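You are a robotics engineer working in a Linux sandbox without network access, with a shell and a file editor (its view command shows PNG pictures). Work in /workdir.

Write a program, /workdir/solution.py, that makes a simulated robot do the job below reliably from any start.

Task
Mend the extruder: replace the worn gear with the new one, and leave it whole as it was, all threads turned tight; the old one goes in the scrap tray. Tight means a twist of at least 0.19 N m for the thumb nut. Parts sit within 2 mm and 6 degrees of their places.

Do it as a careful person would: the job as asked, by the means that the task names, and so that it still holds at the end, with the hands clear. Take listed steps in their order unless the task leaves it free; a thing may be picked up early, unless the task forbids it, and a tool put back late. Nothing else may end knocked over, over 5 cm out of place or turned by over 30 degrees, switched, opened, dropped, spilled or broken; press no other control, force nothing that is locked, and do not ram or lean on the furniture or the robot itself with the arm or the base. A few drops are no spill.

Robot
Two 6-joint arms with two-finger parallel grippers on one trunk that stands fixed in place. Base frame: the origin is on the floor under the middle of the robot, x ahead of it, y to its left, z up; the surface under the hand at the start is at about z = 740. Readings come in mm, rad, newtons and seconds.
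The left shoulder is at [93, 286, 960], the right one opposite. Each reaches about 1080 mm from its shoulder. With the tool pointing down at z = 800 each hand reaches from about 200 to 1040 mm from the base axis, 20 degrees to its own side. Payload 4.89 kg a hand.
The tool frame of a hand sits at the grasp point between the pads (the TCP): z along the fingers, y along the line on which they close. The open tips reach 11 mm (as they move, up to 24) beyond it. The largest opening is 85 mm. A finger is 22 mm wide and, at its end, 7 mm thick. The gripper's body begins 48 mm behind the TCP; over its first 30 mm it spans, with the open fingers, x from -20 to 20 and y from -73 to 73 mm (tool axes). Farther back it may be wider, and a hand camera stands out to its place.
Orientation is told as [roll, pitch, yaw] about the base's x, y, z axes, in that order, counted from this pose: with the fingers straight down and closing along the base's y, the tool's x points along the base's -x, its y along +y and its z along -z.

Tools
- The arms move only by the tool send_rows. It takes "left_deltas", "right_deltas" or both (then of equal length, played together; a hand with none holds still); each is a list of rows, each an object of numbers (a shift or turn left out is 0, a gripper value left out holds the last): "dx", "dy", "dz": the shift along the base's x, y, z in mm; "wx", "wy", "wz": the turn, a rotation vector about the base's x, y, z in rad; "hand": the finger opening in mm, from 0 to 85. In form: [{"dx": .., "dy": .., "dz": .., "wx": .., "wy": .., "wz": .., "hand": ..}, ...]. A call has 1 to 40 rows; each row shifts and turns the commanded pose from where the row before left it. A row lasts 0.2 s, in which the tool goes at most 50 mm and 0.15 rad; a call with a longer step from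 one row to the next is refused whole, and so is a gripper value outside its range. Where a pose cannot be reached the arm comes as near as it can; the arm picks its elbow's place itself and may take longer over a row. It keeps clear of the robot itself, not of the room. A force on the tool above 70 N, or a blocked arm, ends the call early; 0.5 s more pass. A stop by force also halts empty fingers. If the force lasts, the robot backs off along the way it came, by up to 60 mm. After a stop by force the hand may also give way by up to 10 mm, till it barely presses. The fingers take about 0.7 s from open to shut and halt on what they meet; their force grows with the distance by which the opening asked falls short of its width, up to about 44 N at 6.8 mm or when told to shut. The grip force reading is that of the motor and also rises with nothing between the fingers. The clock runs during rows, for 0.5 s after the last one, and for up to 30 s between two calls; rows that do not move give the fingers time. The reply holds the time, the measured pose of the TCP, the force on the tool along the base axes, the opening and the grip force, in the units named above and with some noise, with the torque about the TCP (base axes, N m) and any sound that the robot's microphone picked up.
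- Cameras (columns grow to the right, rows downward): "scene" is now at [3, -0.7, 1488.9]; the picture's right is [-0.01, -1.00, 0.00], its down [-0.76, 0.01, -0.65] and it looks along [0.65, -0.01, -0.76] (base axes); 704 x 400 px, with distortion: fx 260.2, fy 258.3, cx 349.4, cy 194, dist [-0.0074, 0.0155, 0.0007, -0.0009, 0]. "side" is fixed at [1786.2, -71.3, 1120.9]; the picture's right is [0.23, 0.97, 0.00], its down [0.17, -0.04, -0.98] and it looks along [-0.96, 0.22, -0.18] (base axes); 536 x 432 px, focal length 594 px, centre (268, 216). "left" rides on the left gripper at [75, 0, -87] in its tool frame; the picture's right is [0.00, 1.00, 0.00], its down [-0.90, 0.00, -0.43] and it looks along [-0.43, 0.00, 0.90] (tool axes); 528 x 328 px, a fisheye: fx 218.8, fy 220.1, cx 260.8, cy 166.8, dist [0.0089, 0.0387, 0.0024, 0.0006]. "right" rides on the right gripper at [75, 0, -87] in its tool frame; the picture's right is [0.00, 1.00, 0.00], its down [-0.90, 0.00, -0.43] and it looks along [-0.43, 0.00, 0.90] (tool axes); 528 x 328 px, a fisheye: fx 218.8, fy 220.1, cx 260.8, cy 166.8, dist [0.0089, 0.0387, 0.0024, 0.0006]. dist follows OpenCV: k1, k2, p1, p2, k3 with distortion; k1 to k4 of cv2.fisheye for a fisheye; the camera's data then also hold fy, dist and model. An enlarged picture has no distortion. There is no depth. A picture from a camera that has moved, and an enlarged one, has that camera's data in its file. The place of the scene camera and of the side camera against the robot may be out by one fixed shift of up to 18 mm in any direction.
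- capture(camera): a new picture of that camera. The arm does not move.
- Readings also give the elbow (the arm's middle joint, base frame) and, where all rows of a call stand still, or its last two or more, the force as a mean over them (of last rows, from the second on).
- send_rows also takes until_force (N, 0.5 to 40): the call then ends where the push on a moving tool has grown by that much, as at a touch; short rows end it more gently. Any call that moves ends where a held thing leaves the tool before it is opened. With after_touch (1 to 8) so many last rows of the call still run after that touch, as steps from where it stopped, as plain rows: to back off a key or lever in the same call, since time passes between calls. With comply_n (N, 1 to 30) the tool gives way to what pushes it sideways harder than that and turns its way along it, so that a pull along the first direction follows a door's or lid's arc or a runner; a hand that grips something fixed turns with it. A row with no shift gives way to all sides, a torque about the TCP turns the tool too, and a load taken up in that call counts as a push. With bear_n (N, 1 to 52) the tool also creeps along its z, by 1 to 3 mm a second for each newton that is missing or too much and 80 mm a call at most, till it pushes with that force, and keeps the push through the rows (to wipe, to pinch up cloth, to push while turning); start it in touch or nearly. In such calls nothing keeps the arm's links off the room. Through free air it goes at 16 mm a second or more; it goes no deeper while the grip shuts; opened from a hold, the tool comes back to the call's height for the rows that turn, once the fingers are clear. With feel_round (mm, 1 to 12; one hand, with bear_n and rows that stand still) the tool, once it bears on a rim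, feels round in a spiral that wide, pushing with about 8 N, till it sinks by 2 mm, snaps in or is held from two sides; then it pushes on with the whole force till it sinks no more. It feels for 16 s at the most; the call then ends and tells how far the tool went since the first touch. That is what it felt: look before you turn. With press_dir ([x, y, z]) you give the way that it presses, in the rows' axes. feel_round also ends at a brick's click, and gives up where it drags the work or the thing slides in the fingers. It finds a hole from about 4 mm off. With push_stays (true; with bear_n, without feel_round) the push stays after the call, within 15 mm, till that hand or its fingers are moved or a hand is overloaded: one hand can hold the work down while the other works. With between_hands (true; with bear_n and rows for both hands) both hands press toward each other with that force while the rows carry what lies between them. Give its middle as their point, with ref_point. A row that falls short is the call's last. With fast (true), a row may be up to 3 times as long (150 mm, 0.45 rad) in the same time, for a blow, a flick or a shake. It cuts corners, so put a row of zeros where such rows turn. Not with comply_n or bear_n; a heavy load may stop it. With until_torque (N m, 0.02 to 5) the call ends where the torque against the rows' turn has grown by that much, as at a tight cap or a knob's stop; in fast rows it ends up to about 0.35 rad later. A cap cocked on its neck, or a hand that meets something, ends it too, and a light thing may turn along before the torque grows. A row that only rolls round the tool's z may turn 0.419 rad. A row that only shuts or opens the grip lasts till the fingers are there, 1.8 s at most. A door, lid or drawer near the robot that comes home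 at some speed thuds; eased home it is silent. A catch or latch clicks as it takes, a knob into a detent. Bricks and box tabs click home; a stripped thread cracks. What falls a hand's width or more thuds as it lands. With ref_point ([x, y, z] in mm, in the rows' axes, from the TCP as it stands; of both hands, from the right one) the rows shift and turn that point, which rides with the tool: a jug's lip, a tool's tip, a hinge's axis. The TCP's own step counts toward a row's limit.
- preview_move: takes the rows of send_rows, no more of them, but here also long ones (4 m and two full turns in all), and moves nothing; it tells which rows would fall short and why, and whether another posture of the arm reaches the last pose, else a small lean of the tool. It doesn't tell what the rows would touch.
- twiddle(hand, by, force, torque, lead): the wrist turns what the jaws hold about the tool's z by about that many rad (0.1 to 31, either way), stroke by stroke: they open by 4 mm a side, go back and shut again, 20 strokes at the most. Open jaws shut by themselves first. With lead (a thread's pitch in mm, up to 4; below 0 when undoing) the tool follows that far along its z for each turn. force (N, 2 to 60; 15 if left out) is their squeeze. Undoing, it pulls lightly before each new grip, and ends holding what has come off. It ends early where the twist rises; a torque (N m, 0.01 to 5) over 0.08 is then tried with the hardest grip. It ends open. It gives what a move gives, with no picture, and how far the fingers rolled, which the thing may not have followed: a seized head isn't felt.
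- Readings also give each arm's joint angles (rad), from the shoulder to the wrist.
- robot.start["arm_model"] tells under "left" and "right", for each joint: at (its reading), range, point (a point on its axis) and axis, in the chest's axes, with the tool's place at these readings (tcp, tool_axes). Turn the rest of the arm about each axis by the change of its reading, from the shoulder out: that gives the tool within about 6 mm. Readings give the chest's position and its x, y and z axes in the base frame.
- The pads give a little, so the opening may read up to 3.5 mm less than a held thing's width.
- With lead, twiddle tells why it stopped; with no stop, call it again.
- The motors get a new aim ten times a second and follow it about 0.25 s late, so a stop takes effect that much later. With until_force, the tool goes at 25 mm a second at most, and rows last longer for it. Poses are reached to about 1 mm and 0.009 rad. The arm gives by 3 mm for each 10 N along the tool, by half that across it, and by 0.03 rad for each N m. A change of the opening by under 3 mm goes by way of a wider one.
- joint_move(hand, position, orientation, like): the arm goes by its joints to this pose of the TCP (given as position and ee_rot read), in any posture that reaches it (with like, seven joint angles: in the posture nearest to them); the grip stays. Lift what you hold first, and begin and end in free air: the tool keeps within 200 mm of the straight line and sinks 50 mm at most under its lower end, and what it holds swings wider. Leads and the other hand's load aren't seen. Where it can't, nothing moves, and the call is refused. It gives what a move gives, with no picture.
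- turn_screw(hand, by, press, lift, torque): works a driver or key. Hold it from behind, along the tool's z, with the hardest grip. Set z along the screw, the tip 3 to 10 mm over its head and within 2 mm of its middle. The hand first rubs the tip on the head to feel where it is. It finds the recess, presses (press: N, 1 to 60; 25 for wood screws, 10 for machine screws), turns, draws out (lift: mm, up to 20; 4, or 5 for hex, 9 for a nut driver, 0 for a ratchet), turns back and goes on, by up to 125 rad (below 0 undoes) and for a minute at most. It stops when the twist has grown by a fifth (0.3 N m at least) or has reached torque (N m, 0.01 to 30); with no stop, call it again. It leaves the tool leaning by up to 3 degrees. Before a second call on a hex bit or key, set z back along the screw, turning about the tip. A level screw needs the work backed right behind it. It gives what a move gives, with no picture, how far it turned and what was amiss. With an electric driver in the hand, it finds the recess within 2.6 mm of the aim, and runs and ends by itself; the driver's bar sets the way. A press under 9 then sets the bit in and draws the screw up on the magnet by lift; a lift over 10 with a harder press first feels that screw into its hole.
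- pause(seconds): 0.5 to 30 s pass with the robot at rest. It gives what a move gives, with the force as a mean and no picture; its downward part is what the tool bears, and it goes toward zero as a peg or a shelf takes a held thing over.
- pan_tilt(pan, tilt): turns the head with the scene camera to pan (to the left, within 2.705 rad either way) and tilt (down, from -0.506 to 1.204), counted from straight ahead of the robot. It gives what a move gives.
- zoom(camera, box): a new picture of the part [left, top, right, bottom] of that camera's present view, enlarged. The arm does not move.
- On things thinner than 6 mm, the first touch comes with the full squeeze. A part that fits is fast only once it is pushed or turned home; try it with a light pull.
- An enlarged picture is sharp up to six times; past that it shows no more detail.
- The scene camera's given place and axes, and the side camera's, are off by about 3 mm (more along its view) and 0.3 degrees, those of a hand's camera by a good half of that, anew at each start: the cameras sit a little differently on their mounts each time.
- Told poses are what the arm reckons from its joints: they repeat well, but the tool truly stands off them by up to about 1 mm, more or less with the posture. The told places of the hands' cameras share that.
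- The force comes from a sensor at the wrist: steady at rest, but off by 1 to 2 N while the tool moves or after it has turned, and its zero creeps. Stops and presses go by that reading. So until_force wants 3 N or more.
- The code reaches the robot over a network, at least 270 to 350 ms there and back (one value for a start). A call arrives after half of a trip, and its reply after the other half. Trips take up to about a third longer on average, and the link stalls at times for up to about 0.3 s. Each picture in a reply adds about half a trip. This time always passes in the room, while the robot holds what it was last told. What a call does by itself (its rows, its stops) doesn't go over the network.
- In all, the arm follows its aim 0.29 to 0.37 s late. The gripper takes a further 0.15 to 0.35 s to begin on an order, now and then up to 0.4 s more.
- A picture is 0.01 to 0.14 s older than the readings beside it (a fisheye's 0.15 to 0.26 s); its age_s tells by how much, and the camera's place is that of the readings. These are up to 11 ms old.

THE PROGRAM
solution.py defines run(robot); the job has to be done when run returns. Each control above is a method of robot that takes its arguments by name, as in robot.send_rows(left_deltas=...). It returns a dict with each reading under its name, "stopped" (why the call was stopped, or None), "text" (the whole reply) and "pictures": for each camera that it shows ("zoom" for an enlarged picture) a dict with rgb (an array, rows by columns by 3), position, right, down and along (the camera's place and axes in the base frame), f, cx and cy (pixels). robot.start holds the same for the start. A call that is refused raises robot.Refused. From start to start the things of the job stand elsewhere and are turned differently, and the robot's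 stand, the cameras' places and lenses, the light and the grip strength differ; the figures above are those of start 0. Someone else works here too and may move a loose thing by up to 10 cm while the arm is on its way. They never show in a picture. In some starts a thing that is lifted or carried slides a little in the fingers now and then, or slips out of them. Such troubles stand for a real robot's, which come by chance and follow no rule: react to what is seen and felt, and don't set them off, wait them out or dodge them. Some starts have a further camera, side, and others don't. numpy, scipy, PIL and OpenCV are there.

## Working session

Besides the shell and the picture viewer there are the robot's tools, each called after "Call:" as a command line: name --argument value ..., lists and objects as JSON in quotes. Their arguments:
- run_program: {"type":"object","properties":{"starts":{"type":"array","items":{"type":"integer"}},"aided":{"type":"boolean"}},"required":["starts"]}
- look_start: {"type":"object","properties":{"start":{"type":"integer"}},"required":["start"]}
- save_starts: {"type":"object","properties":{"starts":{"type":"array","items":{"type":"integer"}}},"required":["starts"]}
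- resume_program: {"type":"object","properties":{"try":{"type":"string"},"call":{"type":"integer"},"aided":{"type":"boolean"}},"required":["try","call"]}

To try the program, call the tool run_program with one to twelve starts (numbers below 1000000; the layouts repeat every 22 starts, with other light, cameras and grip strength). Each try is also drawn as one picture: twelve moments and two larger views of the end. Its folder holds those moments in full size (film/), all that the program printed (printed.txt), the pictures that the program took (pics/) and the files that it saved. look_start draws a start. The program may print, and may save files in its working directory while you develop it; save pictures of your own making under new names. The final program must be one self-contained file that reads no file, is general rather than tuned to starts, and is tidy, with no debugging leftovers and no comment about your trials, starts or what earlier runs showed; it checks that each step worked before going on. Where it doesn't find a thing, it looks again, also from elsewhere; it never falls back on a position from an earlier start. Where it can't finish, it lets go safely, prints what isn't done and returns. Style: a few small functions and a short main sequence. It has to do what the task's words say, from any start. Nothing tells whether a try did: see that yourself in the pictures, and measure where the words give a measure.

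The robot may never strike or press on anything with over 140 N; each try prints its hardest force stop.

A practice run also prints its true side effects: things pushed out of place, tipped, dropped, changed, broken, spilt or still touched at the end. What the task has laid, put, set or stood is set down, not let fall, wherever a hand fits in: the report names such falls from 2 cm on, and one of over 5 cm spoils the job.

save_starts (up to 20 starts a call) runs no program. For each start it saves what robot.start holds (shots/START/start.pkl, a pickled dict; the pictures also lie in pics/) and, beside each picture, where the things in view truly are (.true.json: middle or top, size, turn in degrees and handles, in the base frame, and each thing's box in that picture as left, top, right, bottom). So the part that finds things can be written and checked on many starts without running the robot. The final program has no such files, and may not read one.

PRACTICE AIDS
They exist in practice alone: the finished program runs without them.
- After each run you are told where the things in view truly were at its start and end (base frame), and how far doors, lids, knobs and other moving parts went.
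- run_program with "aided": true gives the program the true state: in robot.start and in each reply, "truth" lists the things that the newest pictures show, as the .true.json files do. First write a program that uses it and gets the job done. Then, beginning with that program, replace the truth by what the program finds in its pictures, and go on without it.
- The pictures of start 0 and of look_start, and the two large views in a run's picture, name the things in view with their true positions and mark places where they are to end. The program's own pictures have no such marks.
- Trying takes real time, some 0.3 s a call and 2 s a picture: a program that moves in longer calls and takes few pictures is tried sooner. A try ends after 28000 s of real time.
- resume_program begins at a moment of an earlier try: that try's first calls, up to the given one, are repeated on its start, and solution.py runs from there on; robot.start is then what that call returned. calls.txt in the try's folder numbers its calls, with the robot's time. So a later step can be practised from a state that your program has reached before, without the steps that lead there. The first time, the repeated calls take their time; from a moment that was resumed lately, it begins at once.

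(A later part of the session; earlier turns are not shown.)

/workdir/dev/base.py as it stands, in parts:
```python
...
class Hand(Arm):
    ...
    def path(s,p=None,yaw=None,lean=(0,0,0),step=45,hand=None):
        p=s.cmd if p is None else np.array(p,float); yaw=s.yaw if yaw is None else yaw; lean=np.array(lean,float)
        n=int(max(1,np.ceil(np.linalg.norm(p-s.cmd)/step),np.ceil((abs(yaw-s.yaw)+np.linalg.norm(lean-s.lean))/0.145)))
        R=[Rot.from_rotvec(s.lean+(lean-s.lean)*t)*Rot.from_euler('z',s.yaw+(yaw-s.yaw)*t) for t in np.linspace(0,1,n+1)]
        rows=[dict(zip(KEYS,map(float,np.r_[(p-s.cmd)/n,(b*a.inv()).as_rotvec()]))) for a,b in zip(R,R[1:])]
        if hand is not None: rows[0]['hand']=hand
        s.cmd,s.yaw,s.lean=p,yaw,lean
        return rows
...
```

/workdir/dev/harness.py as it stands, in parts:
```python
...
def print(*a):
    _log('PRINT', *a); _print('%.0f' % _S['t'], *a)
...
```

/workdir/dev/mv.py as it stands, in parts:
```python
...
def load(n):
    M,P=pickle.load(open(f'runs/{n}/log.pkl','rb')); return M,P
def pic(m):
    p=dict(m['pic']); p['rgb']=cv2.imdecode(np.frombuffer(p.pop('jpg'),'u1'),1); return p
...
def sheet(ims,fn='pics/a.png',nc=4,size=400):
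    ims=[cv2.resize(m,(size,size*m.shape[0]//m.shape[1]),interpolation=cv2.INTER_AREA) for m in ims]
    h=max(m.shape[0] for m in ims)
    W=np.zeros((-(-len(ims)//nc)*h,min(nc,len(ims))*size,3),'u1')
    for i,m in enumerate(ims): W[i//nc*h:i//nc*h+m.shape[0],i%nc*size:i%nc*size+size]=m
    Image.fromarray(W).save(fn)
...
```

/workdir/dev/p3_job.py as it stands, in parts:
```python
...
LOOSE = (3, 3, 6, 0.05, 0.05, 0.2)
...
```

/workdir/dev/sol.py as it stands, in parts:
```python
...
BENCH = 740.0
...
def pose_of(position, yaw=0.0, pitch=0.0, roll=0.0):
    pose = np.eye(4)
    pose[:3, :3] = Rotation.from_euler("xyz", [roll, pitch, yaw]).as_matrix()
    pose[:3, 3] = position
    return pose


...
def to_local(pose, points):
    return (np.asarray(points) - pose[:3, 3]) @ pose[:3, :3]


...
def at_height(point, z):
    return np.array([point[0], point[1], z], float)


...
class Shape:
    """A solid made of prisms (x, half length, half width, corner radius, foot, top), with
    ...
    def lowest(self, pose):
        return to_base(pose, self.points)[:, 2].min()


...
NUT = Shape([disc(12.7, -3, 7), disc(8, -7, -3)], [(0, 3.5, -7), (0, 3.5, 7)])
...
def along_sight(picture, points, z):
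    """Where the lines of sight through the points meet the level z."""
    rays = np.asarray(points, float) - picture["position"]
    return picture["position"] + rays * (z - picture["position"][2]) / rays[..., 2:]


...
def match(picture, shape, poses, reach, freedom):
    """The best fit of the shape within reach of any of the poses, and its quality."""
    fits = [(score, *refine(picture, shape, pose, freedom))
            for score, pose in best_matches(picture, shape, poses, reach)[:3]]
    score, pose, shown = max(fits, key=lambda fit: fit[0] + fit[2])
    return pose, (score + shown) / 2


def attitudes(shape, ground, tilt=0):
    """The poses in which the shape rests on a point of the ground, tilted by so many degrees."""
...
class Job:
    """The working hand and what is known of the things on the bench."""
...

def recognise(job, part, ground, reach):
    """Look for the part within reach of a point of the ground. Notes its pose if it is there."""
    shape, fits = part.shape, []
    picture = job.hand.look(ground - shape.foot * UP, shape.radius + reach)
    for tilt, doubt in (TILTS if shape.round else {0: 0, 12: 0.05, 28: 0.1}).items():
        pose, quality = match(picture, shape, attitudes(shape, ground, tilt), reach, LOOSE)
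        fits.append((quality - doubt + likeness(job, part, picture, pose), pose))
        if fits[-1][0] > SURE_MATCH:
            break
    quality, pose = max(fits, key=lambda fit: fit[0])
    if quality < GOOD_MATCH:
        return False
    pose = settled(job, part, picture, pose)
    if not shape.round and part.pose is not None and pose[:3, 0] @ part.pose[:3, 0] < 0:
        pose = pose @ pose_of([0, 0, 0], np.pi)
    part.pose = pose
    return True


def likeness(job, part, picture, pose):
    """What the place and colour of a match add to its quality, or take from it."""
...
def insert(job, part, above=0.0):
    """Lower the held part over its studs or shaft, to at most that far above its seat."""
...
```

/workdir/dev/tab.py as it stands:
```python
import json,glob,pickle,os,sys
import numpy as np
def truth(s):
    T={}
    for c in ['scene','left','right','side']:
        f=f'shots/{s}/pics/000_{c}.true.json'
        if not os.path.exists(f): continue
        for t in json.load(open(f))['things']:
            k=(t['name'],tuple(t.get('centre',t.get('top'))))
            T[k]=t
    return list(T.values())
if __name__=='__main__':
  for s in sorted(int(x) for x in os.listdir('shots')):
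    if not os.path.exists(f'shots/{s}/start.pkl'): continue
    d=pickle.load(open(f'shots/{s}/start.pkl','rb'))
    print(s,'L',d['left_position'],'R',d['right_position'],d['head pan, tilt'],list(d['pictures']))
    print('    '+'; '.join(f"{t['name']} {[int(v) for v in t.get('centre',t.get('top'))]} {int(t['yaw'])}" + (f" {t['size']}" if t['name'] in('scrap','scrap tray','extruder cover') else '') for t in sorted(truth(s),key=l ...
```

View /workdir/runs/020_start177/film.png

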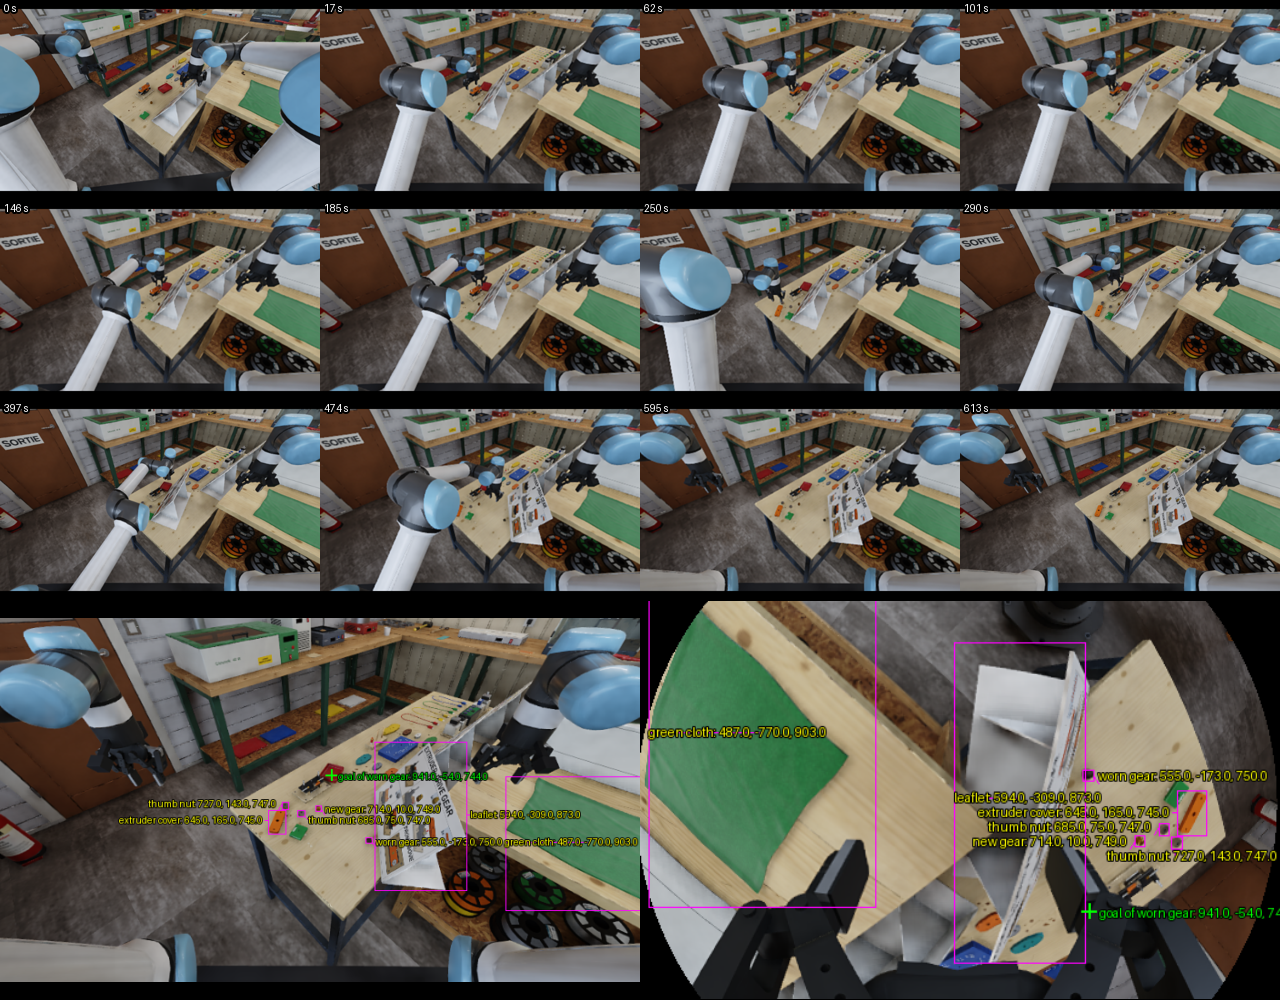

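```bash
cd /workdir; for s in 177 197; do head -22 runs/020_start$s/log.txt | cut -c1-190; done; cat dev/leaf.py; python dev/lg.py 020_start197 336 356 | cut -c1-170
```

```text
    0.0 > find_extruder
    1.3   #1 pan_tilt pan=0.0 tilt=0.75
    1.3   #2 capture camera=scene
    1.3   P0
    1.3   #3 zoom camera=scene box=[285, 119, 401, 235]
    1.3   M0 CLOSED q 0.84 [855.31  27.82 804.5 ] tilt 0.0/0 yaw -45.5 TRUE thumb nut [861.0, 8.0, 817.0] yaw 135.0 tilt 0
    1.3   #4 zoom camera=scene box=[366, 114, 482, 230]
    1.3   M1 CLOSED q 0.37 [ 895.55 -311.82  804.5 ] tilt 0.0/0 yaw 156.2 TRUE scrap tray [869.0, -144.0, 751.0] yaw 125.0 tilt 0
    1.3   #5 capture camera=scene
    1.3   P1
    9.2   #6 n16   [479.6, -419.2, 1100.1] [0.003, -0.003, 0.0] F [-0.2, 0.0, 0.2] Mz -0.02 w 85.1 g 0.0  
    9.2 > measure_seats
   12.4   #7 n10   [855.2, 28.2, 907.7] [-0.002, 0.004, -0.304] F [0.4, 0.1, -0.5] Mz -0.03 w 85.1 g 0.0  
   12.4   #8 zoom camera=left box=[145, 35, 379, 269]
   12.4   M2 CLOSED q 0.93 [828.99  36.13 804.5 ] tilt 0.0/0 yaw -44.9 TRUE extruder cover [831.0, 39.0, 804.0] yaw 135.0 tilt 0
   12.4 > calibrate_camera
   17.5   #9 n17   [798.5, 67.1, 867.5] [-0.002, -0.002, -2.379] F [2.6, -1.6, -1.9] Mz -0.02 w 85.1 g 0.1  
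   17.5   #10 zoom camera=left box=[219, 136, 307, 224]
   17.5   M3 NUT q 0.97 [799.23  71.72 816.86] tilt 0.7/-88 yaw -52.6 TRUE thumb nut [800.0, 69.0, 817.0] yaw 135.0 tilt 0
   21.9   #11 n14   [798.5, 67.0, 867.5] [0.002, -0.003, 1.815] F [-2.1, 1.1, 1.5] Mz -0.02 w 85.1 g 0.0  
   21.9   #12 zoom camera=left box=[218, 134, 306, 222]
   21.9   M4 NUT q 0.98 [803.21  69.12 816.41] tilt 0.7/80 yaw -48.5 TRUE thumb nut [800.0, 69.0, 817.0] yaw 135.0 tilt 0
    0.0 > find_extruder
    1.3   #1 pan_tilt pan=0.0 tilt=0.75
    1.3   #2 capture camera=scene
    1.3   P0
    1.3   #3 zoom camera=scene box=[250, 112, 366, 228]
    1.3   M0 CLOSED q 0.88 [909.01 182.42 804.5 ] tilt 0.0/0 yaw 134.6 TRUE extruder cover [902.0, 180.0, 804.0] yaw 135.0 tilt 0
    1.3   #4 capture camera=scene
    1.3   P1
    8.7   #5 n21   [478.7, -419.9, 1099.5] [0.004, -0.003, 0.0] F [0.3, -0.2, 0.0] Mz 0.0 w 85.1 g 0.1  
    8.7 > measure_seats
   12.2   #6 n13   [909.8, 181.8, 908.3] [0.002, 0.003, -0.117] F [-0.2, -0.2, 0.4] Mz 0.01 w 85.1 g 0.1  
   12.2   #7 zoom camera=left box=[143, 34, 377, 268]
   12.2   M1 CLOSED q 0.93 [899.08 180.79 804.5 ] tilt 0.0/0 yaw 134.9 TRUE extruder cover [902.0, 180.0, 804.0] yaw 135.0 tilt 0
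   12.2 > calibrate_camera
   17.2   #8 n17   [868.9, 211.2, 867.7] [0.0, 0.002, -2.196] F [-3.2, -0.4, 3.4] Mz 0.06 w 85.1 g 0.1  
   17.2   #9 zoom camera=left box=[215, 136, 303, 224]
   17.2   M2 NUT q 0.94 [873.1  212.02 816.29] tilt 0.6/-21 yaw -42.4 TRUE thumb nut [871.0, 211.0, 817.0] yaw 135.0 tilt 0
   21.5   #10 n14   [868.9, 211.1, 867.7] [0.002, 0.0, 2.004] F [3.5, 0.2, -2.4] Mz -0.06 w 85.1 g 0.1  
   21.5   #11 zoom camera=left box=[216, 136, 304, 224]
   21.5   M3 NUT q 0.93 [871.45 207.39 816.56] tilt 0.5/82 yaw -51.8 TRUE thumb nut [871.0, 211.0, 817.0] yaw 135.0 tilt 0
   24.9   #12 n9   [868.7, 211.1, 867.6] [0.002, -0.002, -0.093] F [-0.1, -0.1, -0.1] Mz 0.01 w 85.1 g 0.0  
   24.9   #13 zoom camera=left box=[216, 136, 304, 224]
import sys; sys.path.insert(0,'dev')
from mv import *
for n in [r.split('/')[1] for a in sys.argv[1:] for r in sorted(glob.glob('runs/%s*/log.pkl'%a))]:
    M,P=load(n); last={}
    for m in M:
        for t in m['truth'] or []:
            if t['name'] in ('leaflet','scrap tray','spare part holder'):
                o=last.get(t['name'])
                if o and np.abs(np.subtract(o[1],t['centre'])).max()>250: continue
                if o and np.abs(np.subtract(o[1],t['centre'])).max()>2: print(n,t['name'],o,m['t'],t['centre'])
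                last[t['name']]=(m['t'],t['centre'])
 336.8 #140 n1 h51.0 [581.1 207.9 868.1] y-0.272 F -2 0 2 w 50.9 g 0.0 
 342.0 #141 n21 [544.4 168.7 785.2] y-2.447 F -6 0 5 w 50.9 g 0.1 
 342.0 M30 COVER q 1.07 [521.94 149.5 744.92] tilt 0.2/-115 yaw 39.9 
 342.0 POSE cover [522.2 149.71 745.5] yaw -140.1  TRUE cover [522.0 150.0 745.0] yaw 40.0 tilt 0
 343.9 #143 n1 [545.5 169.0 785.1] y-2.447 F -5 0 4 w 50.9 g 0.0 
 346.3 #144 n7 uf=6 [545.8 168.9 764.9] y-2.447 F 0 0 0 w 50.9 g 0.0 
 348.5 #145 n1 h30.0 [545.8 168.9 764.9] y-2.447 F 0 0 0 w 38.0 g 44.1 
 348.5 LOAD cover [30.38 0. -19.46] tilt 0.2/-56 yaw 0.1
 348.5 > insert cover
 354.2 #146 n24 [880.1 200.9 849.1] y-0.785 F 2 0 -2 w 38.0 g 44.5 
 354.2 M31 COVER q 1.06 [901.67 179.15 829.14] tilt 0.5/-129 yaw -45.2 
 354.2 LOAD cover [30.37 -0. -19.79] tilt 0.2/-56 yaw 0.1
```

```bash
cd /workdir; ls runs/020_start177/film runs/020_start177/pics | head -40; dev/py <<'E'
import glob
ims=[np.array(Image.open(f).convert('RGB')) for s in (177,197) for f in sorted(glob.glob(f'runs/020_start{s}/film/*'))[:2]]
sheet(ims,nc=2,size=800)
E
```

```text
runs/020_start177/film:
00_0s.png
01_17s.png
02_62s.png
03_101s.png
04_146s.png
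05_185s.png
06_250s.png
07_290s.png
08_397s.png
09_474s.png
10_595s.png
11_613s.png

runs/020_start177/pics:
000_left.json
000_left.png
000_right.json
000_right.png
000_scene.json
000_scene.png
000_side.json
000_side.png
002_scene.json
002_scene.png
003_zoom.json
003_zoom.png
004_zoom.json
004_zoom.png
005_scene.json
005_scene.png
009_zoom.json
009_zoom.png
012_zoom.json
012_zoom.png
014_zoom.json
014_zoom.png
017_zoom.json
017_zoom.png
019_zoom.json
```

View /workdir/pics/a.png

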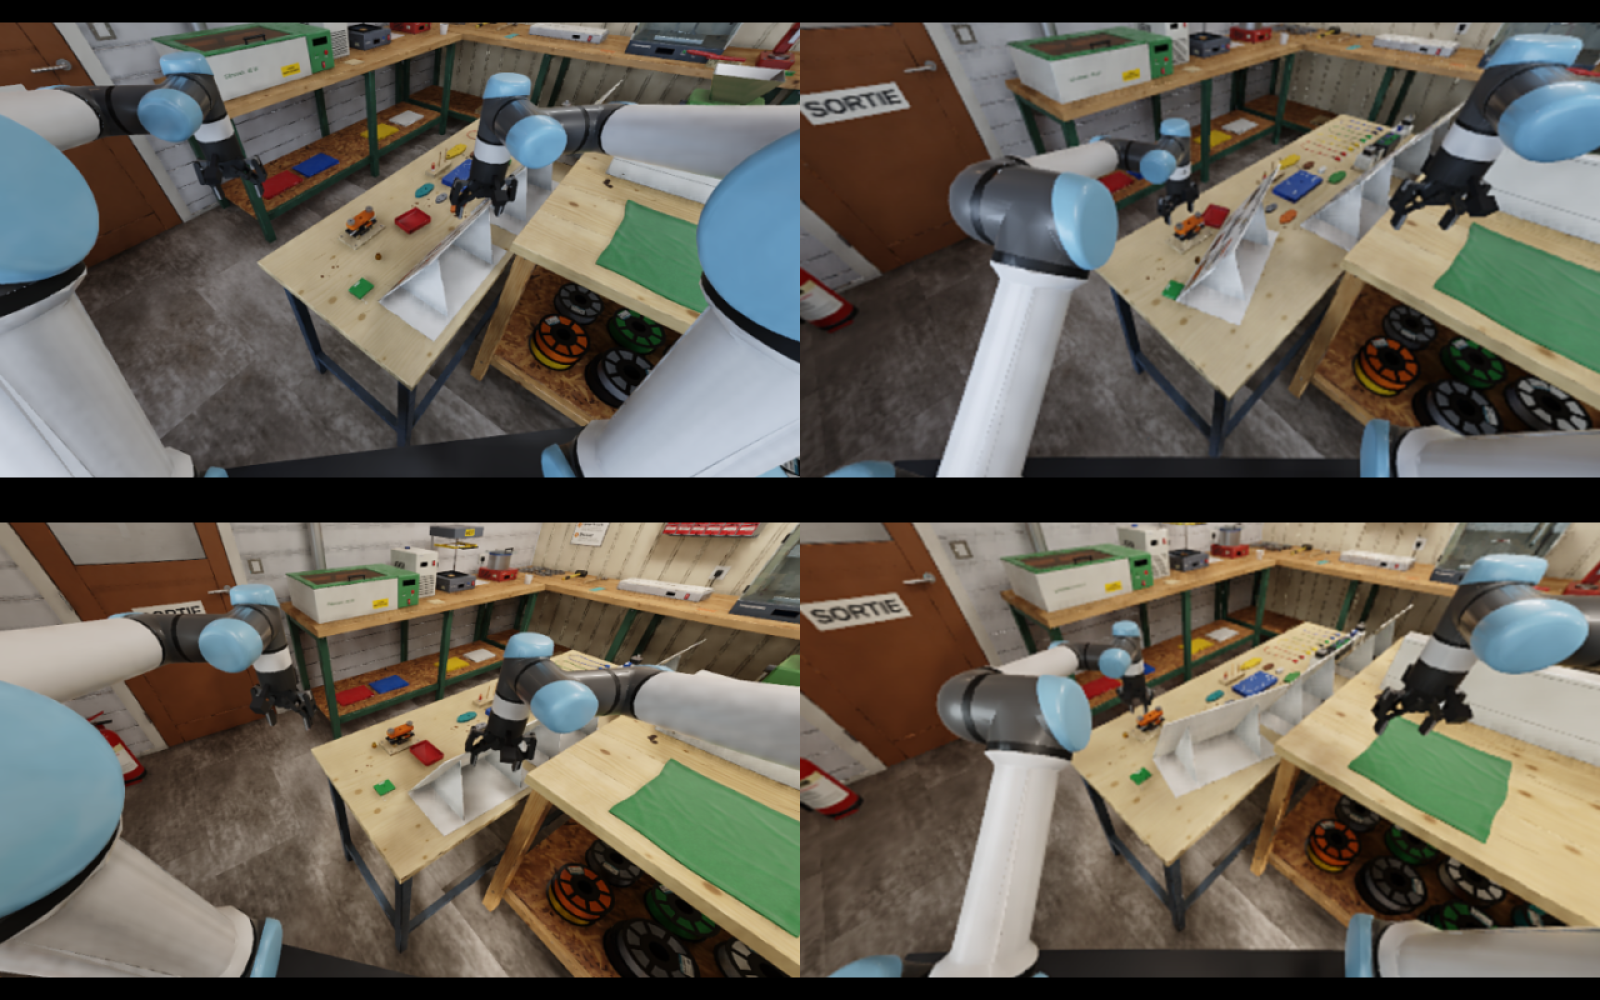

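```bash
cd /workdir; dev/py <<'E'
from tab import truth
import os,json
for s in range(40):
    if not os.path.exists(f'shots/{s}/start.pkl'): continue
    d=pickle.load(open(f'shots/{s}/start.pkl','rb')); T=truth(s)
    g=lambda n:[t for t in T if t['name']==n]
    e=g('extruder cover')[0]; st=pose_of(at_height(e['centre'],BENCH),np.radians(e['yaw']))
    print(s,'L',np.round(d['left_position']),to_local(st,d['left_position']).round(),'R',np.round(d['right_position']),to_local(st,d['right_position']).round(),'leaf',[(to_local(st,t['centre']).round()) for t in g('leaflet')][:1])
for s in (177,197):
    for c in ('left','right'): print(s,c,json.load(open(f'runs/020_start{s}/pics/000_{c}.json'))['position'])
print(g('leaflet'))
E
```

```text
0 L [ 638.  424. 1081.] [308. -86. 341.] R [ 470.  -58. 1114.] [ 86. 373. 374.] leaf [array([ 40., 325., 133.])]
1 L [ 615.  283. 1070.] [326. -20. 330.] R [ 610. -238. 1026.] [-40. 352. 286.] leaf [array([-25., 330., 133.])]
2 L [ 587.  300. 1079.] [307.  88. 339.] R [ 632. -254. 1053.] [-117.  447.  313.] leaf [array([-77., 334., 133.])]
3 L [ 618.  158. 1054.] [ -88. -209.  314.] R [ 616. -321. 1064.] [252. 127. 324.] leaf [array([ 13., 311., 133.])]
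4 L [ 570.  297. 1101.] [317. 102. 361.] R [ 547. -120. 1118.] [ 38. 413. 378.] leaf [array([-25., 331., 133.])]
5 L [ 662.  262. 1029.] [277. -38. 289.] R [ 649. -265. 1044.] [-86. 344. 304.] leaf [array([  1., 321., 133.])]
6 L [ 601.  251. 1088.] [262. -38. 348.] R [ 609. -229. 1020.] [-83. 296. 280.] leaf [array([ -0., 334., 133.])]
7 L [ 552.  263. 1017.] [305. -11. 277.] R [ 577. -206. 1015.] [-44. 303. 275.] leaf [array([ 62., 316., 133.])]
8 L [ 521.  333. 1105.] [327. 111. 365.] R [ 585. -133. 1078.] [-47. 395. 338.] leaf [array([ -6., 331., 133.])]
9 L [ 625.  314. 1017.] [290. -50. 277.] R [ 665. -291. 1048.] [-166.  350.  308.] leaf [array([ 28., 328., 133.])]
10 L [ 573.  184. 1027.] [335.  29. 287.] R [ 510. -312. 1048.] [ 29. 425. 308.] leaf [array([ -1., 327., 133.])]
11 L [ 573.  412. 1100.] [396.  19. 360.] R [ 552.  -95. 1104.] [ 52. 391. 364.] leaf [array([ -1., 322., 133.])]
12 L [ 642.  324. 1024.] [285. -69. 284.] R [ 516. -219. 1058.] [ -9. 404. 318.] leaf [array([-81., 335., 133.])]
13 L [ 610.  456. 1114.] [352. -39. 374.] R [ 559.  -42. 1041.] [ 35. 349. 301.] leaf [array([ -0., 334., 133.])]
14 L [ 600.  340. 1062.] [ 326. -100.  322.] R [ 581. -208. 1081.] [-48. 301. 341.] leaf [array([ 57., 329., 133.])]
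15 L [ 605.  353. 1108.] [382. -62. 368.] R [ 634. -274. 1031.] [-82. 361. 291.] leaf [array([-23., 313., 133.])]
16 L [ 586.  366. 1012.] [355. -59. 272.] R [ 523. -202. 1041.] [ -2. 387. 301.] leaf [array([ 16., 324., 133.])]
17 L [ 667.  403. 1069.] [ 323. -142.  329.] R [ 515. -221. 1066.] [-10. 406. 326.] leaf [array([ -1., 333., 133.])]
18 L [ 538.  159. 1091.] [291.  72. 351.] R [ 614. -239. 1117.] [-43. 300. 377.] leaf [array([-39., 333., 133.])]
19 L [ 695.  355. 1015.] [269. -77. 275.] R [ 538. -156. 1090.] [ 18. 395. 350.] leaf [array([ 11., 327., 133.])]
20 L [ 509.  313. 1033.] [371.  84. 293.] R [ 522. -204. 1066.] [ -3. 440. 326.] leaf [array([ 16., 342., 133.])]
21 L [ 554.  318. 1086.] [344. 149. 346.] R [ 544. -134. 1056.] [ 31. 475. 316.] leaf [array([-78., 333., 133.])]
22 L [ 589.  409. 1074.] [333. -41. 334.] R [ 553.  -93. 1109.] [  3. 340. 369.] leaf [array([ 40., 325., 133.])]
23 L [ 520.  208. 1117.] [339. 100. 377.] R [ 616. -236. 1040.] [-42. 347. 300.] leaf [array([-25., 330., 133.])]
24 L [ 654.  306. 1068.] [264.  37. 328.] R [ 548. -119. 1069.] [ 39. 412. 329.] leaf [array([-77., 334., 133.])]
25 L [ 612.  253. 1101.] [-151. -281.  361.] R [ 646. -321. 1101.] [231. 148. 361.] leaf [array([ 13., 312., 133.])]
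26 L [ 549.  303. 1013.] [336. 112. 273.] R [ 549. -111. 1072.] [ 43. 405. 332.] leaf [array([-25., 331., 133.])]
27 L [ 646.  226. 1016.] [263.  -1. 276.] R [ 686. -336. 1042.] [-162.  368.  302.] leaf [array([  1., 321., 133.])]
28 L [ 572.  291. 1084.] [311. -45. 344.] R [ 503. -247. 1058.] [-20. 384. 318.] leaf [array([ -0., 334., 133.])]
29 L [ 616.  250. 1113.] [251. -47. 373.] R [ 576. -251. 1038.] [-75. 335. 298.] leaf [array([ 62., 316., 133.])]
30 L [ 557.  309. 1077.] [285. 103. 337.] R [ 606.  -90. 1034.] [-32. 350. 294.] leaf [array([ -6., 331., 133.])]
32 L [ 515.  220. 1114.] [401.  45. 374.] R [ 518. -212. 1098.] [ 94. 348. 358.] leaf [array([ -1., 327., 133.])]
34 L [ 539.  283. 1090.] [329.  33. 350.] R [ 579. -273. 1070.] [-93. 398. 330.] leaf [array([-81., 335., 133.])]
35 L [ 575.  496. 1106.] [405. -42. 366.] R [ 559.  -37. 1068.] [ 39. 345. 328.] leaf [array([ -0., 334., 133.])]
36 L [ 596.  217. 1106.] [242. -10. 366.] R [ 583. -186. 1075.] [-34. 284. 335.] leaf [array([ 57., 329., 133.])]
37 L [ 559.  288. 1035.] [369.  17. 295.] R [ 528. -188. 1110.] [ 54. 374. 370.] leaf [array([-23., 313., 133.])]
38 L [ 707.  307. 1015.] [ 227. -102.  275.] R [ 542. -143. 1085.] [ 26. 332. 345.] leaf [array([ 16., 324., 133.])]
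39 L [ 519.  213. 1110.] [294.  97. 370.] R [ 521. -208. 1038.] [ -6. 393. 298.] leaf [array([ -1., 333., 133.])]
177 left [610.3, 315.9, 1118.1]
177 right [502.1, -253.2, 1101.0]
197 left [456.5, 383.8, 1159.6]
197 right [474.6, -110.1, 1100.2]
[{'name': 'leaflet', 'centre': [560.0, -162.0, 873.0], 'size': [420.0, 193.0, 265.0], 'yaw': 135.0, 'tilt': 0, 'foot_top_z': [740.0, 1005.0], 'box': [0, 118, 230, 351]}]
```

```bash
cd /workdir; python dev/lg.py 020_start177 328 341 | cut -c1-170;  python dev/lg.py 020_start177 386 397 | cut -c1-170; grep -n "^15[0-9]" runs/020_start177/calls.txt | cut -c1-600 | head; cat dev/qstat.py; dev/py <<'E'
d=pickle.load(open('shots/0/start.pkl','rb')); print(d['arm_model']['left'])
M,P=load('020_start177'); print({(m['shape'],pic(m)['rgb'].shape) for m in M})
E
```

```text
 328.8 #130 n25 [902.4 167.1 793.6] y-2.787 F 4 -2 -3 w 29.6 g 0.0 
 328.8 M28 GEAR q 0.83 [898.35 165.76 749.98] tilt 89.3/21 yaw -14.4 
 328.8 POSE worn gear [898.13 165.69 749.7] tilt 90.0/21 yaw 18.4  TRUE worn gear [898.0 166.0 750.0] yaw -69.0 tilt 90
 330.9 #132 n1 [902.3 168.0 793.8] y-2.787 F 4 -2 -3 w 29.6 g 0.2 
 333.8 #133 n9 uf=6 [902.3 166.5 768.1] y-2.787 F 0 0 0 w 29.6 g 0.1 
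 335.4 #134 n1 h11.4 [902.3 166.5 768.2] y-2.787 F 0 0 0 w 20.1 g 28.8 
 335.4 LOAD worn gear [4.14 0. -18.51] tilt 89.8/-179 yaw -135.0
 339.1 #135 n30 [910.8 108.9 868.0] [0.005 -0.129 -2.148] F 0 0 0 w 20.1 g 28.5 
 339.1 PRINT worn gear: the arm fell short of its aim
 339.1 > free_hand worn gear
 340.3 #136 n1 h11.4 [910.9 109.0 868.1] [0.005 -0.129 -2.15] F -1 0 0 w 20.1 g 28.6 
 340.3 > tip_up worn gear
 340.3 P10
 340.3 < clear_spot [824.83 192.78 740.]
 387.7 #157 n1 h8.0 [824.4 188.7 774.4] y-0.256 F 0 0 0 w 15.6 g 32.4 
 387.7 LOAD worn gear [-0.18 0. -25.4] tilt 0.2/-135 yaw 7.5
 392.0 #158 n16 [941.3 -55.5 868.2] [0.002 -0.499 -0.361] F 0 1 1 w 15.6 g 31.6 
 392.0 M33 TRAY q 0.82 [942.14 -54.95 749.24] tilt 0.8/-65 yaw -24.2 
 392.0 POSE scrap tray [941.7 -55.05 751.] yaw -24.3 seat None TRUE scrap tray [941.0 -54.0 751.0] yaw 156.0 tilt 0
 395.0 #160 n37 [928.7 -47.9 867.9] [0.002 -0.393 0.162] F 1 1 0 w 15.6 g 32.2 
 395.0 PRINT worn gear: the arm fell short of its aim
 395.0 > free_hand worn gear
 396.3 #161 n1 h8.0 [928.9 -47.8 868.3] [0.0 -0.393 0.162] F 0 2 0 w 15.6 g 32.4 
 396.3 > park worn gear
 396.3 P12
 396.3 < clear_spot [472.83 44.78 740.]
150:150 376.6 s send_rows
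151:151 376.9 s zoom
152:152 377.5 s capture
153:153 379.6 s send_rows
154:154 382.1 s send_rows
155:155 382.5 s zoom
156:156 385.2 s send_rows
157:157 387.7 s send_rows
158:158 392.0 s send_rows
159:159 392.4 s zoom
import sys; sys.path.insert(0,'dev')
from mv import *
import sol
from multiprocessing import Pool
def f(n):
    M,P=load(n); out=[]
    for i,m in enumerate(M):
        if m['shape'] not in ('GEAR','NUT','COVER','TRAY'): continue
        sh=getattr(sol,m['shape']); p=pic(m)
        T=[t for t in (m['truth'] or []) if 'centre' in t and {'GEAR':'gear','NUT':'nut','COVER':'cover','TRAY':'scrap tray'}[m['shape']] in t['name'] and 'goal' not in t['name']]
        d=min([np.linalg.norm(np.array(t['centre'])-m['pose'][:3,3]) for t in T]+[99])
        pose,shown=refine(p,sh,m['pose'],m['freedom'])
        s=best_matches(p,sh,[pose],1)[0][0]
        out.append((n,i,m['shape'],m.get('by'),round(d,1),round(m['q'],2),round(s,2),round(shown,2),round(np.degrees(np.arccos(min(1,pose[2,2]))))))
    return out
if __name__=='__main__':
    runs=[r.split('/')[1] for a in sys.argv[1:] for r in sorted(glob.glob('runs/%s*/log.pkl'%a))]
    with Pool(4) as P: R=sum(P.map(f,runs),[])
    pickle.dump(R,open('/tmp/q.pkl','wb'))
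    for sh in ('GEAR','NUT','COVER','TRAY'):
        t=sorted([r for r in R if r[2]==sh and r[4]<5],key=lambda r:r[6]+r[7]); fa=sorted([r for r in R if r[2]==sh and r[4]>=5],key=lambda r:-r[6]-r[7])
        print(sh,len(t),len(fa))
        for r in t[:6]: print('  T',*r)
        for r in fa[:6]: print('  F',*r)
{'at': [-0.24173, 0.17418, 0.0, 1.54008, 1.71566, 1.56888, -0.24068], 'range': [[-2.96706, 2.96706], [-1.65806, 1.95477], [0.0, 0.0], [0.03491, 2.86234], [-1.15192, 4.76475], [-2.96706, 2.96706], [-3.05433, 3.05433]], 'point': [[60.0, 420.0, 0.0], [93.0, 286.0, 0.0], [93.0, 286.0, 0.0], [133.2, 430.8, 418.6], [509.9, 523.7, 362.6], [540.3, 400.4, 362.6], [637.5, 424.2, 262.7]], 'axis': [[0.0, 0.0, -1.0], [-0.2394, 0.9709, 0.0], [0.0, 0.0, 0.0], [-0.2394, 0.9709, 0.0], [0.2394, -0.9709, 0.0], [0.9709, 0.2394, 0.0015], [-0.0019, 0.0014, 1.0]], 'slides': [False, False, False, False, False, False, False], 'tcp': [637.8, 424.0, 120.7], 'tool_axes': [[-1.0, -0.0009, -0.0018], [-0.0009, 1.0, -0.0014], [0.0019, -0.0014, -1.0]]}
{('NUT', (528, 528, 3)), ('CLOSED', (528, 528, 3)), ('TRAY', (528, 528, 3)), ('GEAR', (528, 528, 3)), ('CLOSED', (397, 704, 3)), ('COVER', (528, 528, 3))}
```

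```bash
cd /workdir; cat > dev/lstat.py <<'E'
import sys; sys.path.insert(0,'dev')
from mv import *
import sol,re
R=[]
for n in [r.split('/')[1] for a in sys.argv[1:] for r in sorted(glob.glob('runs/%s*/log.pkl'%a))]:
    M,P=load(n); job=Job(None)
    job.extruder=[m for m in M if m['shape']=='CLOSED'][-1]['pose']
    cur={}; name=None
    for l in open(f'runs/{n}/log.txt'):
        r=re.search(r'> recognise (.*)',l)
        if r: name=r.group(1).strip()
        r=re.search(r'  M(\d+) ',l)
        if r: cur[int(r.group(1))]=name
    for i,m in enumerate(M):
        if m['by'] not in('recognise','best_fit'): continue
        part=[p for p in job.parts+[job.tray] if p.name==cur[i]][0]
        T=[t for t in (m['truth'] or []) if 'centre' in t and t['name'].endswith(part.name.replace('near ','').replace('far ',''))]
        d=min([np.linalg.norm(np.array(t['centre'])-m['pose'][:3,3]) for t in T]+[99])
        tilt=np.degrees(np.arccos(np.clip(m['pose'][2,2],-1,1)))
        q=m['q']+likeness(job,part,pic(m),m['pose'])-(0.1 if 15<np.degrees(np.arccos(abs(m['poses'][0][2,2])-1e-9))<50 else 0)
        R.append((n,i,part.name.replace('near ','').replace('far ',''),round(d,1),round(q,2),round(tilt),m['reach']))
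for nm in sorted({r[2] for r in R}):
    t=sorted([r for r in R if r[2]==nm and r[3]<7],key=lambda r:r[4]); fa=sorted([r for r in R if r[2]==nm and r[3]>=7],key=lambda r:-r[4])
    print(nm,len(t),len(fa),'true pct',np.percentile([r[4] for r in t],[1,5,25,50]))
    print('  T',*[f'{r[0][1:3]}_{r[0][9:]}:M{r[1]} q{r[4]} t{r[5]};' for r in t[:8]])
    print('  F',*[f'{r[0][1:3]}_{r[0][9:]}:M{r[1]} q{r[4]} t{r[5]} d{r[3]};' for r in fa[:8]])
E
python dev/lstat.py 019 020
```

```text
cover 134 1 true pct [0.77 0.81 0.84 0.95]
  T 19_160:M15 q0.77 t0; 19_175:M13 q0.77 t2; 20_195:M37 q0.77 t0; 19_154:M15 q0.78 t1; 20_180:M13 q0.79 t2; 19_171:M14 q0.8 t1; 20_178:M13 q0.8 t1; 19_154:M40 q0.81 t2;
  F 19_163:M43 q0.25 t1 d44.5;
new gear 148 15 true pct [0.28 0.39 0.64 0.73]
  T 19_157:M28 q0.26 t1; 19_157:M31 q0.28 t1; 19_157:M37 q0.28 t1; 19_157:M34 q0.29 t1; 19_157:M54 q0.38 t1; 19_157:M60 q0.38 t1; 19_157:M42 q0.39 t1; 19_157:M44 q0.39 t1;
  F 19_175:M25 q0.31 t105 d99; 19_165:M33 q0.07 t103 d18.1; 19_165:M29 q-0.46 t179 d99; 19_175:M24 q-0.47 t163 d99; 20_190:M25 q-0.49 t179 d99; 19_140:M24 q-0.53 t0 d99; 20_190:M24 q-0.62 t87 d99; 19_140:M26 q-0.63 t101 d99;
scrap tray 103 9 true pct [0.67 0.69 0.76 0.82]
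  T 20_195:M21 q0.63 t3; 19_171:M25 q0.67 t3; 20_179:M22 q0.67 t4; 20_194:M21 q0.67 t1; 20_178:M21 q0.69 t1; 20_179:M23 q0.69 t2; 20_197:M20 q0.69 t2; 19_163:M24 q0.7 t1;
  F 19_154:M28 q0.88 t5 d7.2; 20_176:M22 q0.73 t13 d12.3; 19_160:M26 q0.72 t12 d13.2; 20_180:M21 q0.72 t13 d13.0; 20_195:M17 q0.72 t12 d9.5; 19_154:M26 q0.71 t12 d10.6; 20_176:M21 q0.71 t12 d11.7; 19_140:M21 q0.69 t12 d12.5;
thumb nut 310 52 true pct [0.57 0.68 0.82 0.88]
  T 19_159:M47 q0.41 t9; 19_140:M53 q0.46 t1; 19_175:M42 q0.56 t90; 19_175:M52 q0.57 t180; 19_163:M56 q0.61 t89; 19_175:M44 q0.61 t89; 19_154:M46 q0.63 t90; 19_154:M44 q0.64 t178;
  F 20_179:M56 q0.48 t87 d99; 19_165:M52 q0.46 t103 d99; 19_140:M48 q0.43 t104 d99; 19_165:M66 q0.43 t105 d99; 20_179:M64 q0.43 t87 d99; 20_179:M60 q0.42 t90 d70.1; 19_165:M57 q0.41 t98 d99; 19_140:M50 q0.39 t102 d99;
worn gear 128 45 true pct [0.68 0.71 0.75 0.78]
  T 19_164:M18 q0.68 t0; 20_177:M16 q0.68 t1; 20_177:M18 q0.68 t1; 19_164:M16 q0.7 t1; 19_160:M20 q0.71 t1; 20_194:M18 q0.71 t0; 20_195:M16 q0.71 t2; 20_195:M19 q0.71 t1;
  F 20_177:M43 q0.33 t89 d99; 20_197:M59 q0.33 t2 d61.6; 20_197:M52 q0.32 t86 d57.6; 20_177:M20 q0.3 t93 d99; 20_177:M41 q0.3 t176 d99; 20_197:M54 q0.3 t87 d99; 20_177:M50 q0.29 t178 d99; 20_177:M53 q0.29 t101 d99;
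```

```bash
cd /workdir; python dev/mv.py 020_start179 56 64 60 019_start165 52 66 019_start140 48 53 019_start159 47 019_start175 42 52 019_start163 56 020_start195 21
```

```text
(no output)
```

View /workdir/pics/a.png

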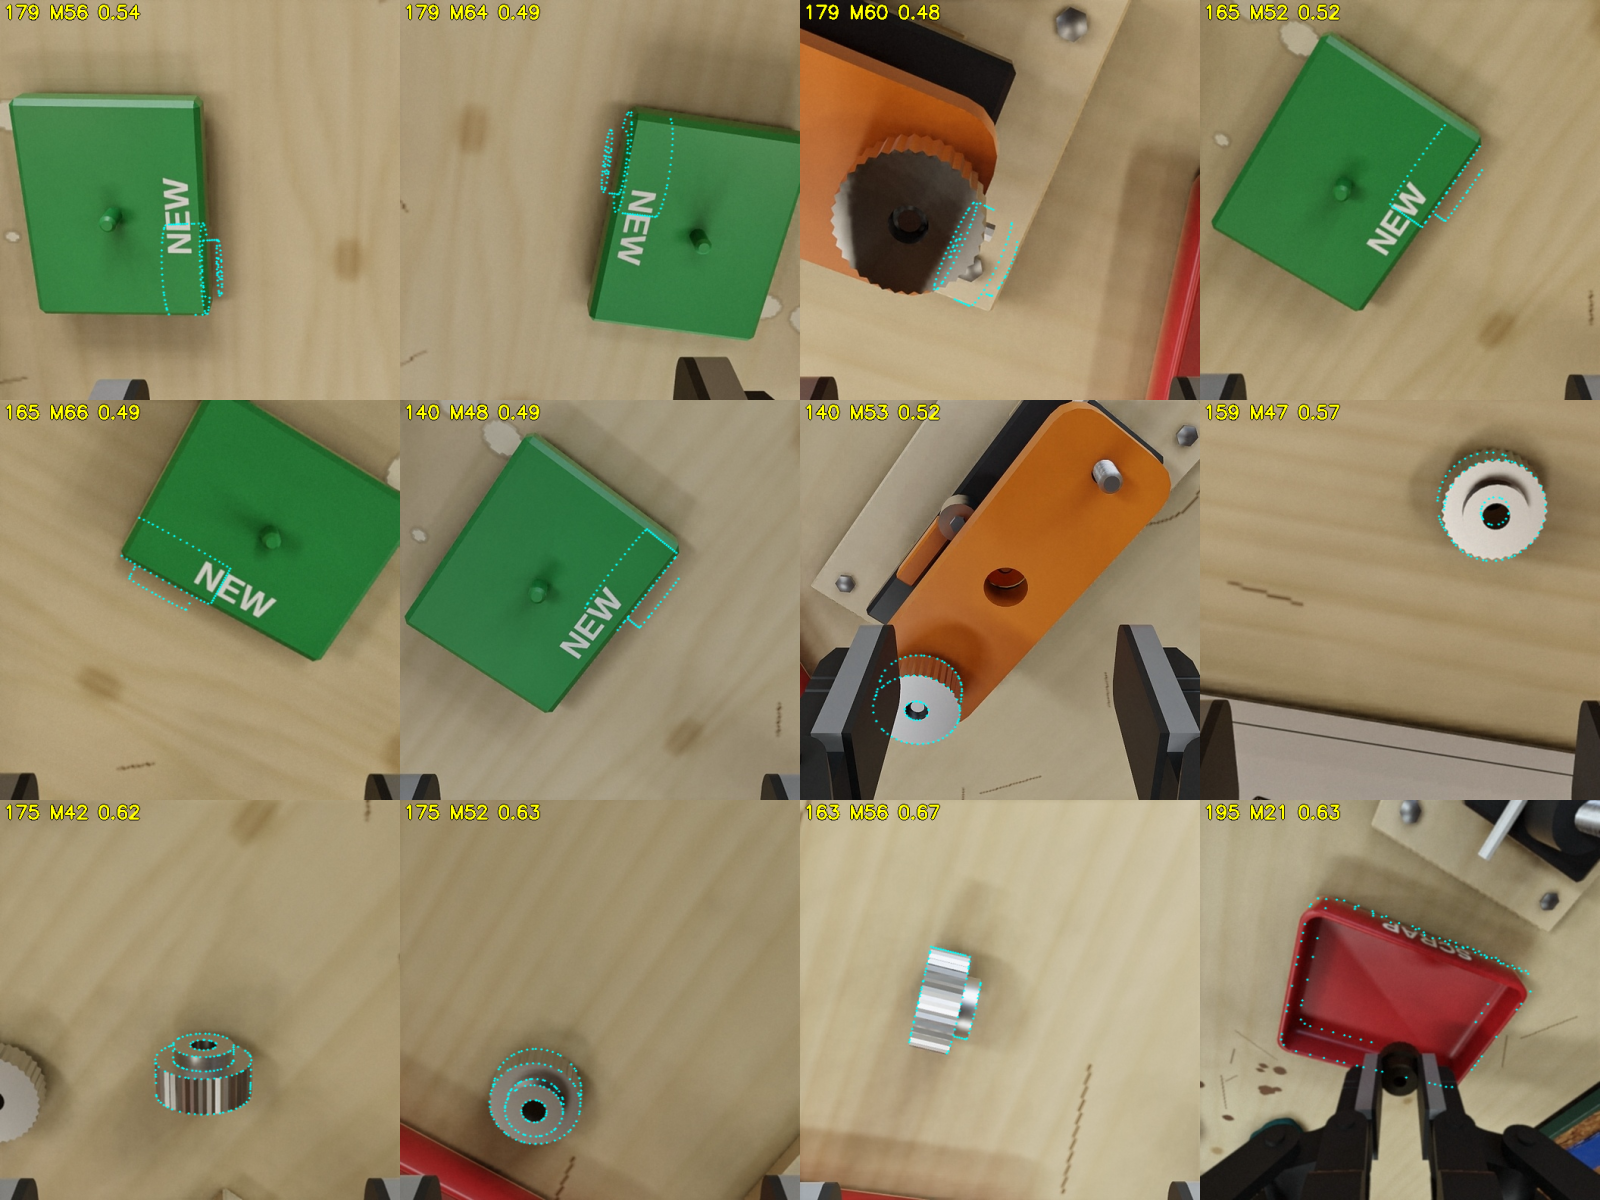

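```bash
cd /workdir; nproc; cat > dev/nstat.py <<'E'
import sys; sys.path.insert(0,'dev')
from mv import *
from multiprocessing import Pool
cv2.setNumThreads(1)
N2=Shape(NUT.prisms,[(0, 3.5, -7), (0, 3.5, 7)],toothed=True)
def f(n):
    M,P=load(n); out=[]
    for i,m in enumerate(M):
        if m['shape']!='NUT' or m.get('by')!='recognise' or (m['q']>0.8 and i%8): continue
        p=pic(m); T=[t for t in (m['truth'] or []) if t['name']=='thumb nut']
        ground=at_height(m['poses'][0][:,3],NUT.lowest(m['poses'][0])); row=[n,i]
        for sh in (NUT,N2):
            fits=[]
            for tilt in (0,180,90,104):
                pose,q=match(p,sh,attitudes(sh,ground,tilt),m['reach'],LOOSE); fits.append((q,pose))
            q,pose=max(fits,key=lambda f:f[0]); t=min(T,key=lambda t:np.linalg.norm(np.array(t['centre'])-pose[:3,3])) if T else None
            tl=np.degrees(np.arccos(np.clip(pose[2,2],-1,1)))
            d=np.linalg.norm(along_sight(p,pose[:3,3],t['centre'][2])-t['centre']) if t else 99
            row+=[round(q,2),round(d),round(tl),t and t['tilt']]
        out.append(row)
    return out
if __name__=='__main__':
    runs=[r.split('/')[1] for a in sys.argv[1:] for r in sorted(glob.glob('runs/%s*/log.pkl'%a))]
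    with Pool(4) as P: R=sum(P.map(f,runs,1),[])
    pickle.dump(R,open('/tmp/n.pkl','wb'))
    for k in (2,6):
        t=sorted([r for r in R if r[k+1]<5],key=lambda r:r[k]); fa=sorted([r for r in R if r[k+1]>=5],key=lambda r:-r[k])
        print('T',len(t),*[f'{r[0][1:3]}_{r[0][9:]}:M{r[1]} q{r[k]} t{r[k+2]}/{r[k+3]};' for r in t[:14]], np.percentile([r[k] for r in t],[25,50,75]))
        print('lying',[r[k] for r in t if 60<r[k+3]<120]); print('wrong tilt',[(r[0],r[1],r[k],r[k+2],r[k+3]) for r in t if abs(r[k+2]-r[k+3])>20])
        print('F',len(fa),*[f'{r[0][1:3]}_{r[0][9:]}:M{r[1]} q{r[k]} t{r[k+2]};' for r in fa[:8]])
E
time python dev/nstat.py 018 019 020
```

```text
2
T 139 19_159:M47 q0.38 t6/180; 20_179:M48 q0.4 t11/0; 19_159:M52 q0.43 t3/0; 19_140:M53 q0.52 t1/0; 18_135:M49 q0.54 t7/17; 18_135:M47 q0.61 t8/17; 19_175:M42 q0.63 t90/90; 19_175:M52 q0.63 t180/180; 18_135:M46 q0.65 t10/17; 18_135:M51 q0.65 t8/17; 18_140:M67 q0.66 t179/180; 19_163:M56 q0.66 t89/90; 18_148:M12 q0.67 t1/0; 19_154:M46 q0.67 t89/90; [0.74 0.88 0.95]
lying [np.float64(0.63), np.float64(0.66), np.float64(0.67), np.float64(0.67), np.float64(0.71), np.float64(0.72), np.float64(0.73), np.float64(0.74), np.float64(0.74), np.float64(0.76), np.float64(0.76)]
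wrong tilt [('019_start159', 47, np.float64(0.38), 6, 180)]
F 70 20_179:M59 q0.57 t96; 20_179:M56 q0.56 t87; 19_165:M70 q0.53 t109; 20_179:M41 q0.52 t100; 20_179:M50 q0.51 t108; 19_165:M66 q0.49 t105; 20_179:M63 q0.49 t101; 20_179:M64 q0.49 t88;
T 138 19_154:M43 q0.27 t91/180; 18_135:M47 q0.36 t3/17; 18_135:M49 q0.39 t3/17; 19_140:M53 q0.44 t1/0; 18_135:M51 q0.48 t8/17; 18_135:M46 q0.49 t10/17; 19_175:M54 q0.5 t4/0; 18_148:M12 q0.53 t1/0; 18_148:M48 q0.53 t1/0; 19_159:M52 q0.53 t3/0; 19_175:M52 q0.53 t180/180; 18_135:M48 q0.54 t9/17; 18_148:M53 q0.54 t1/0; 20_194:M9 q0.55 t1/0; [0.61 0.71 0.78]
lying [np.float64(0.65), np.float64(0.68), np.float64(0.68), np.float64(0.69), np.float64(0.72), np.float64(0.72), np.float64(0.73), np.float64(0.73), np.float64(0.74), np.float64(0.77), np.float64(0.79)]
wrong tilt [('019_start154', 43, np.float64(0.27), 91, 180)]
F 71 18_148:M51 q0.47 t101; 20_179:M56 q0.47 t87; 19_165:M52 q0.43 t103; 20_179:M64 q0.43 t87; 19_165:M69 q0.4 t88; 19_165:M70 q0.4 t95; 20_179:M41 q0.39 t100; 20_179:M46 q0.39 t92;
real	1m55.205s
user	3m40.759s
sys	0m0.863s
```

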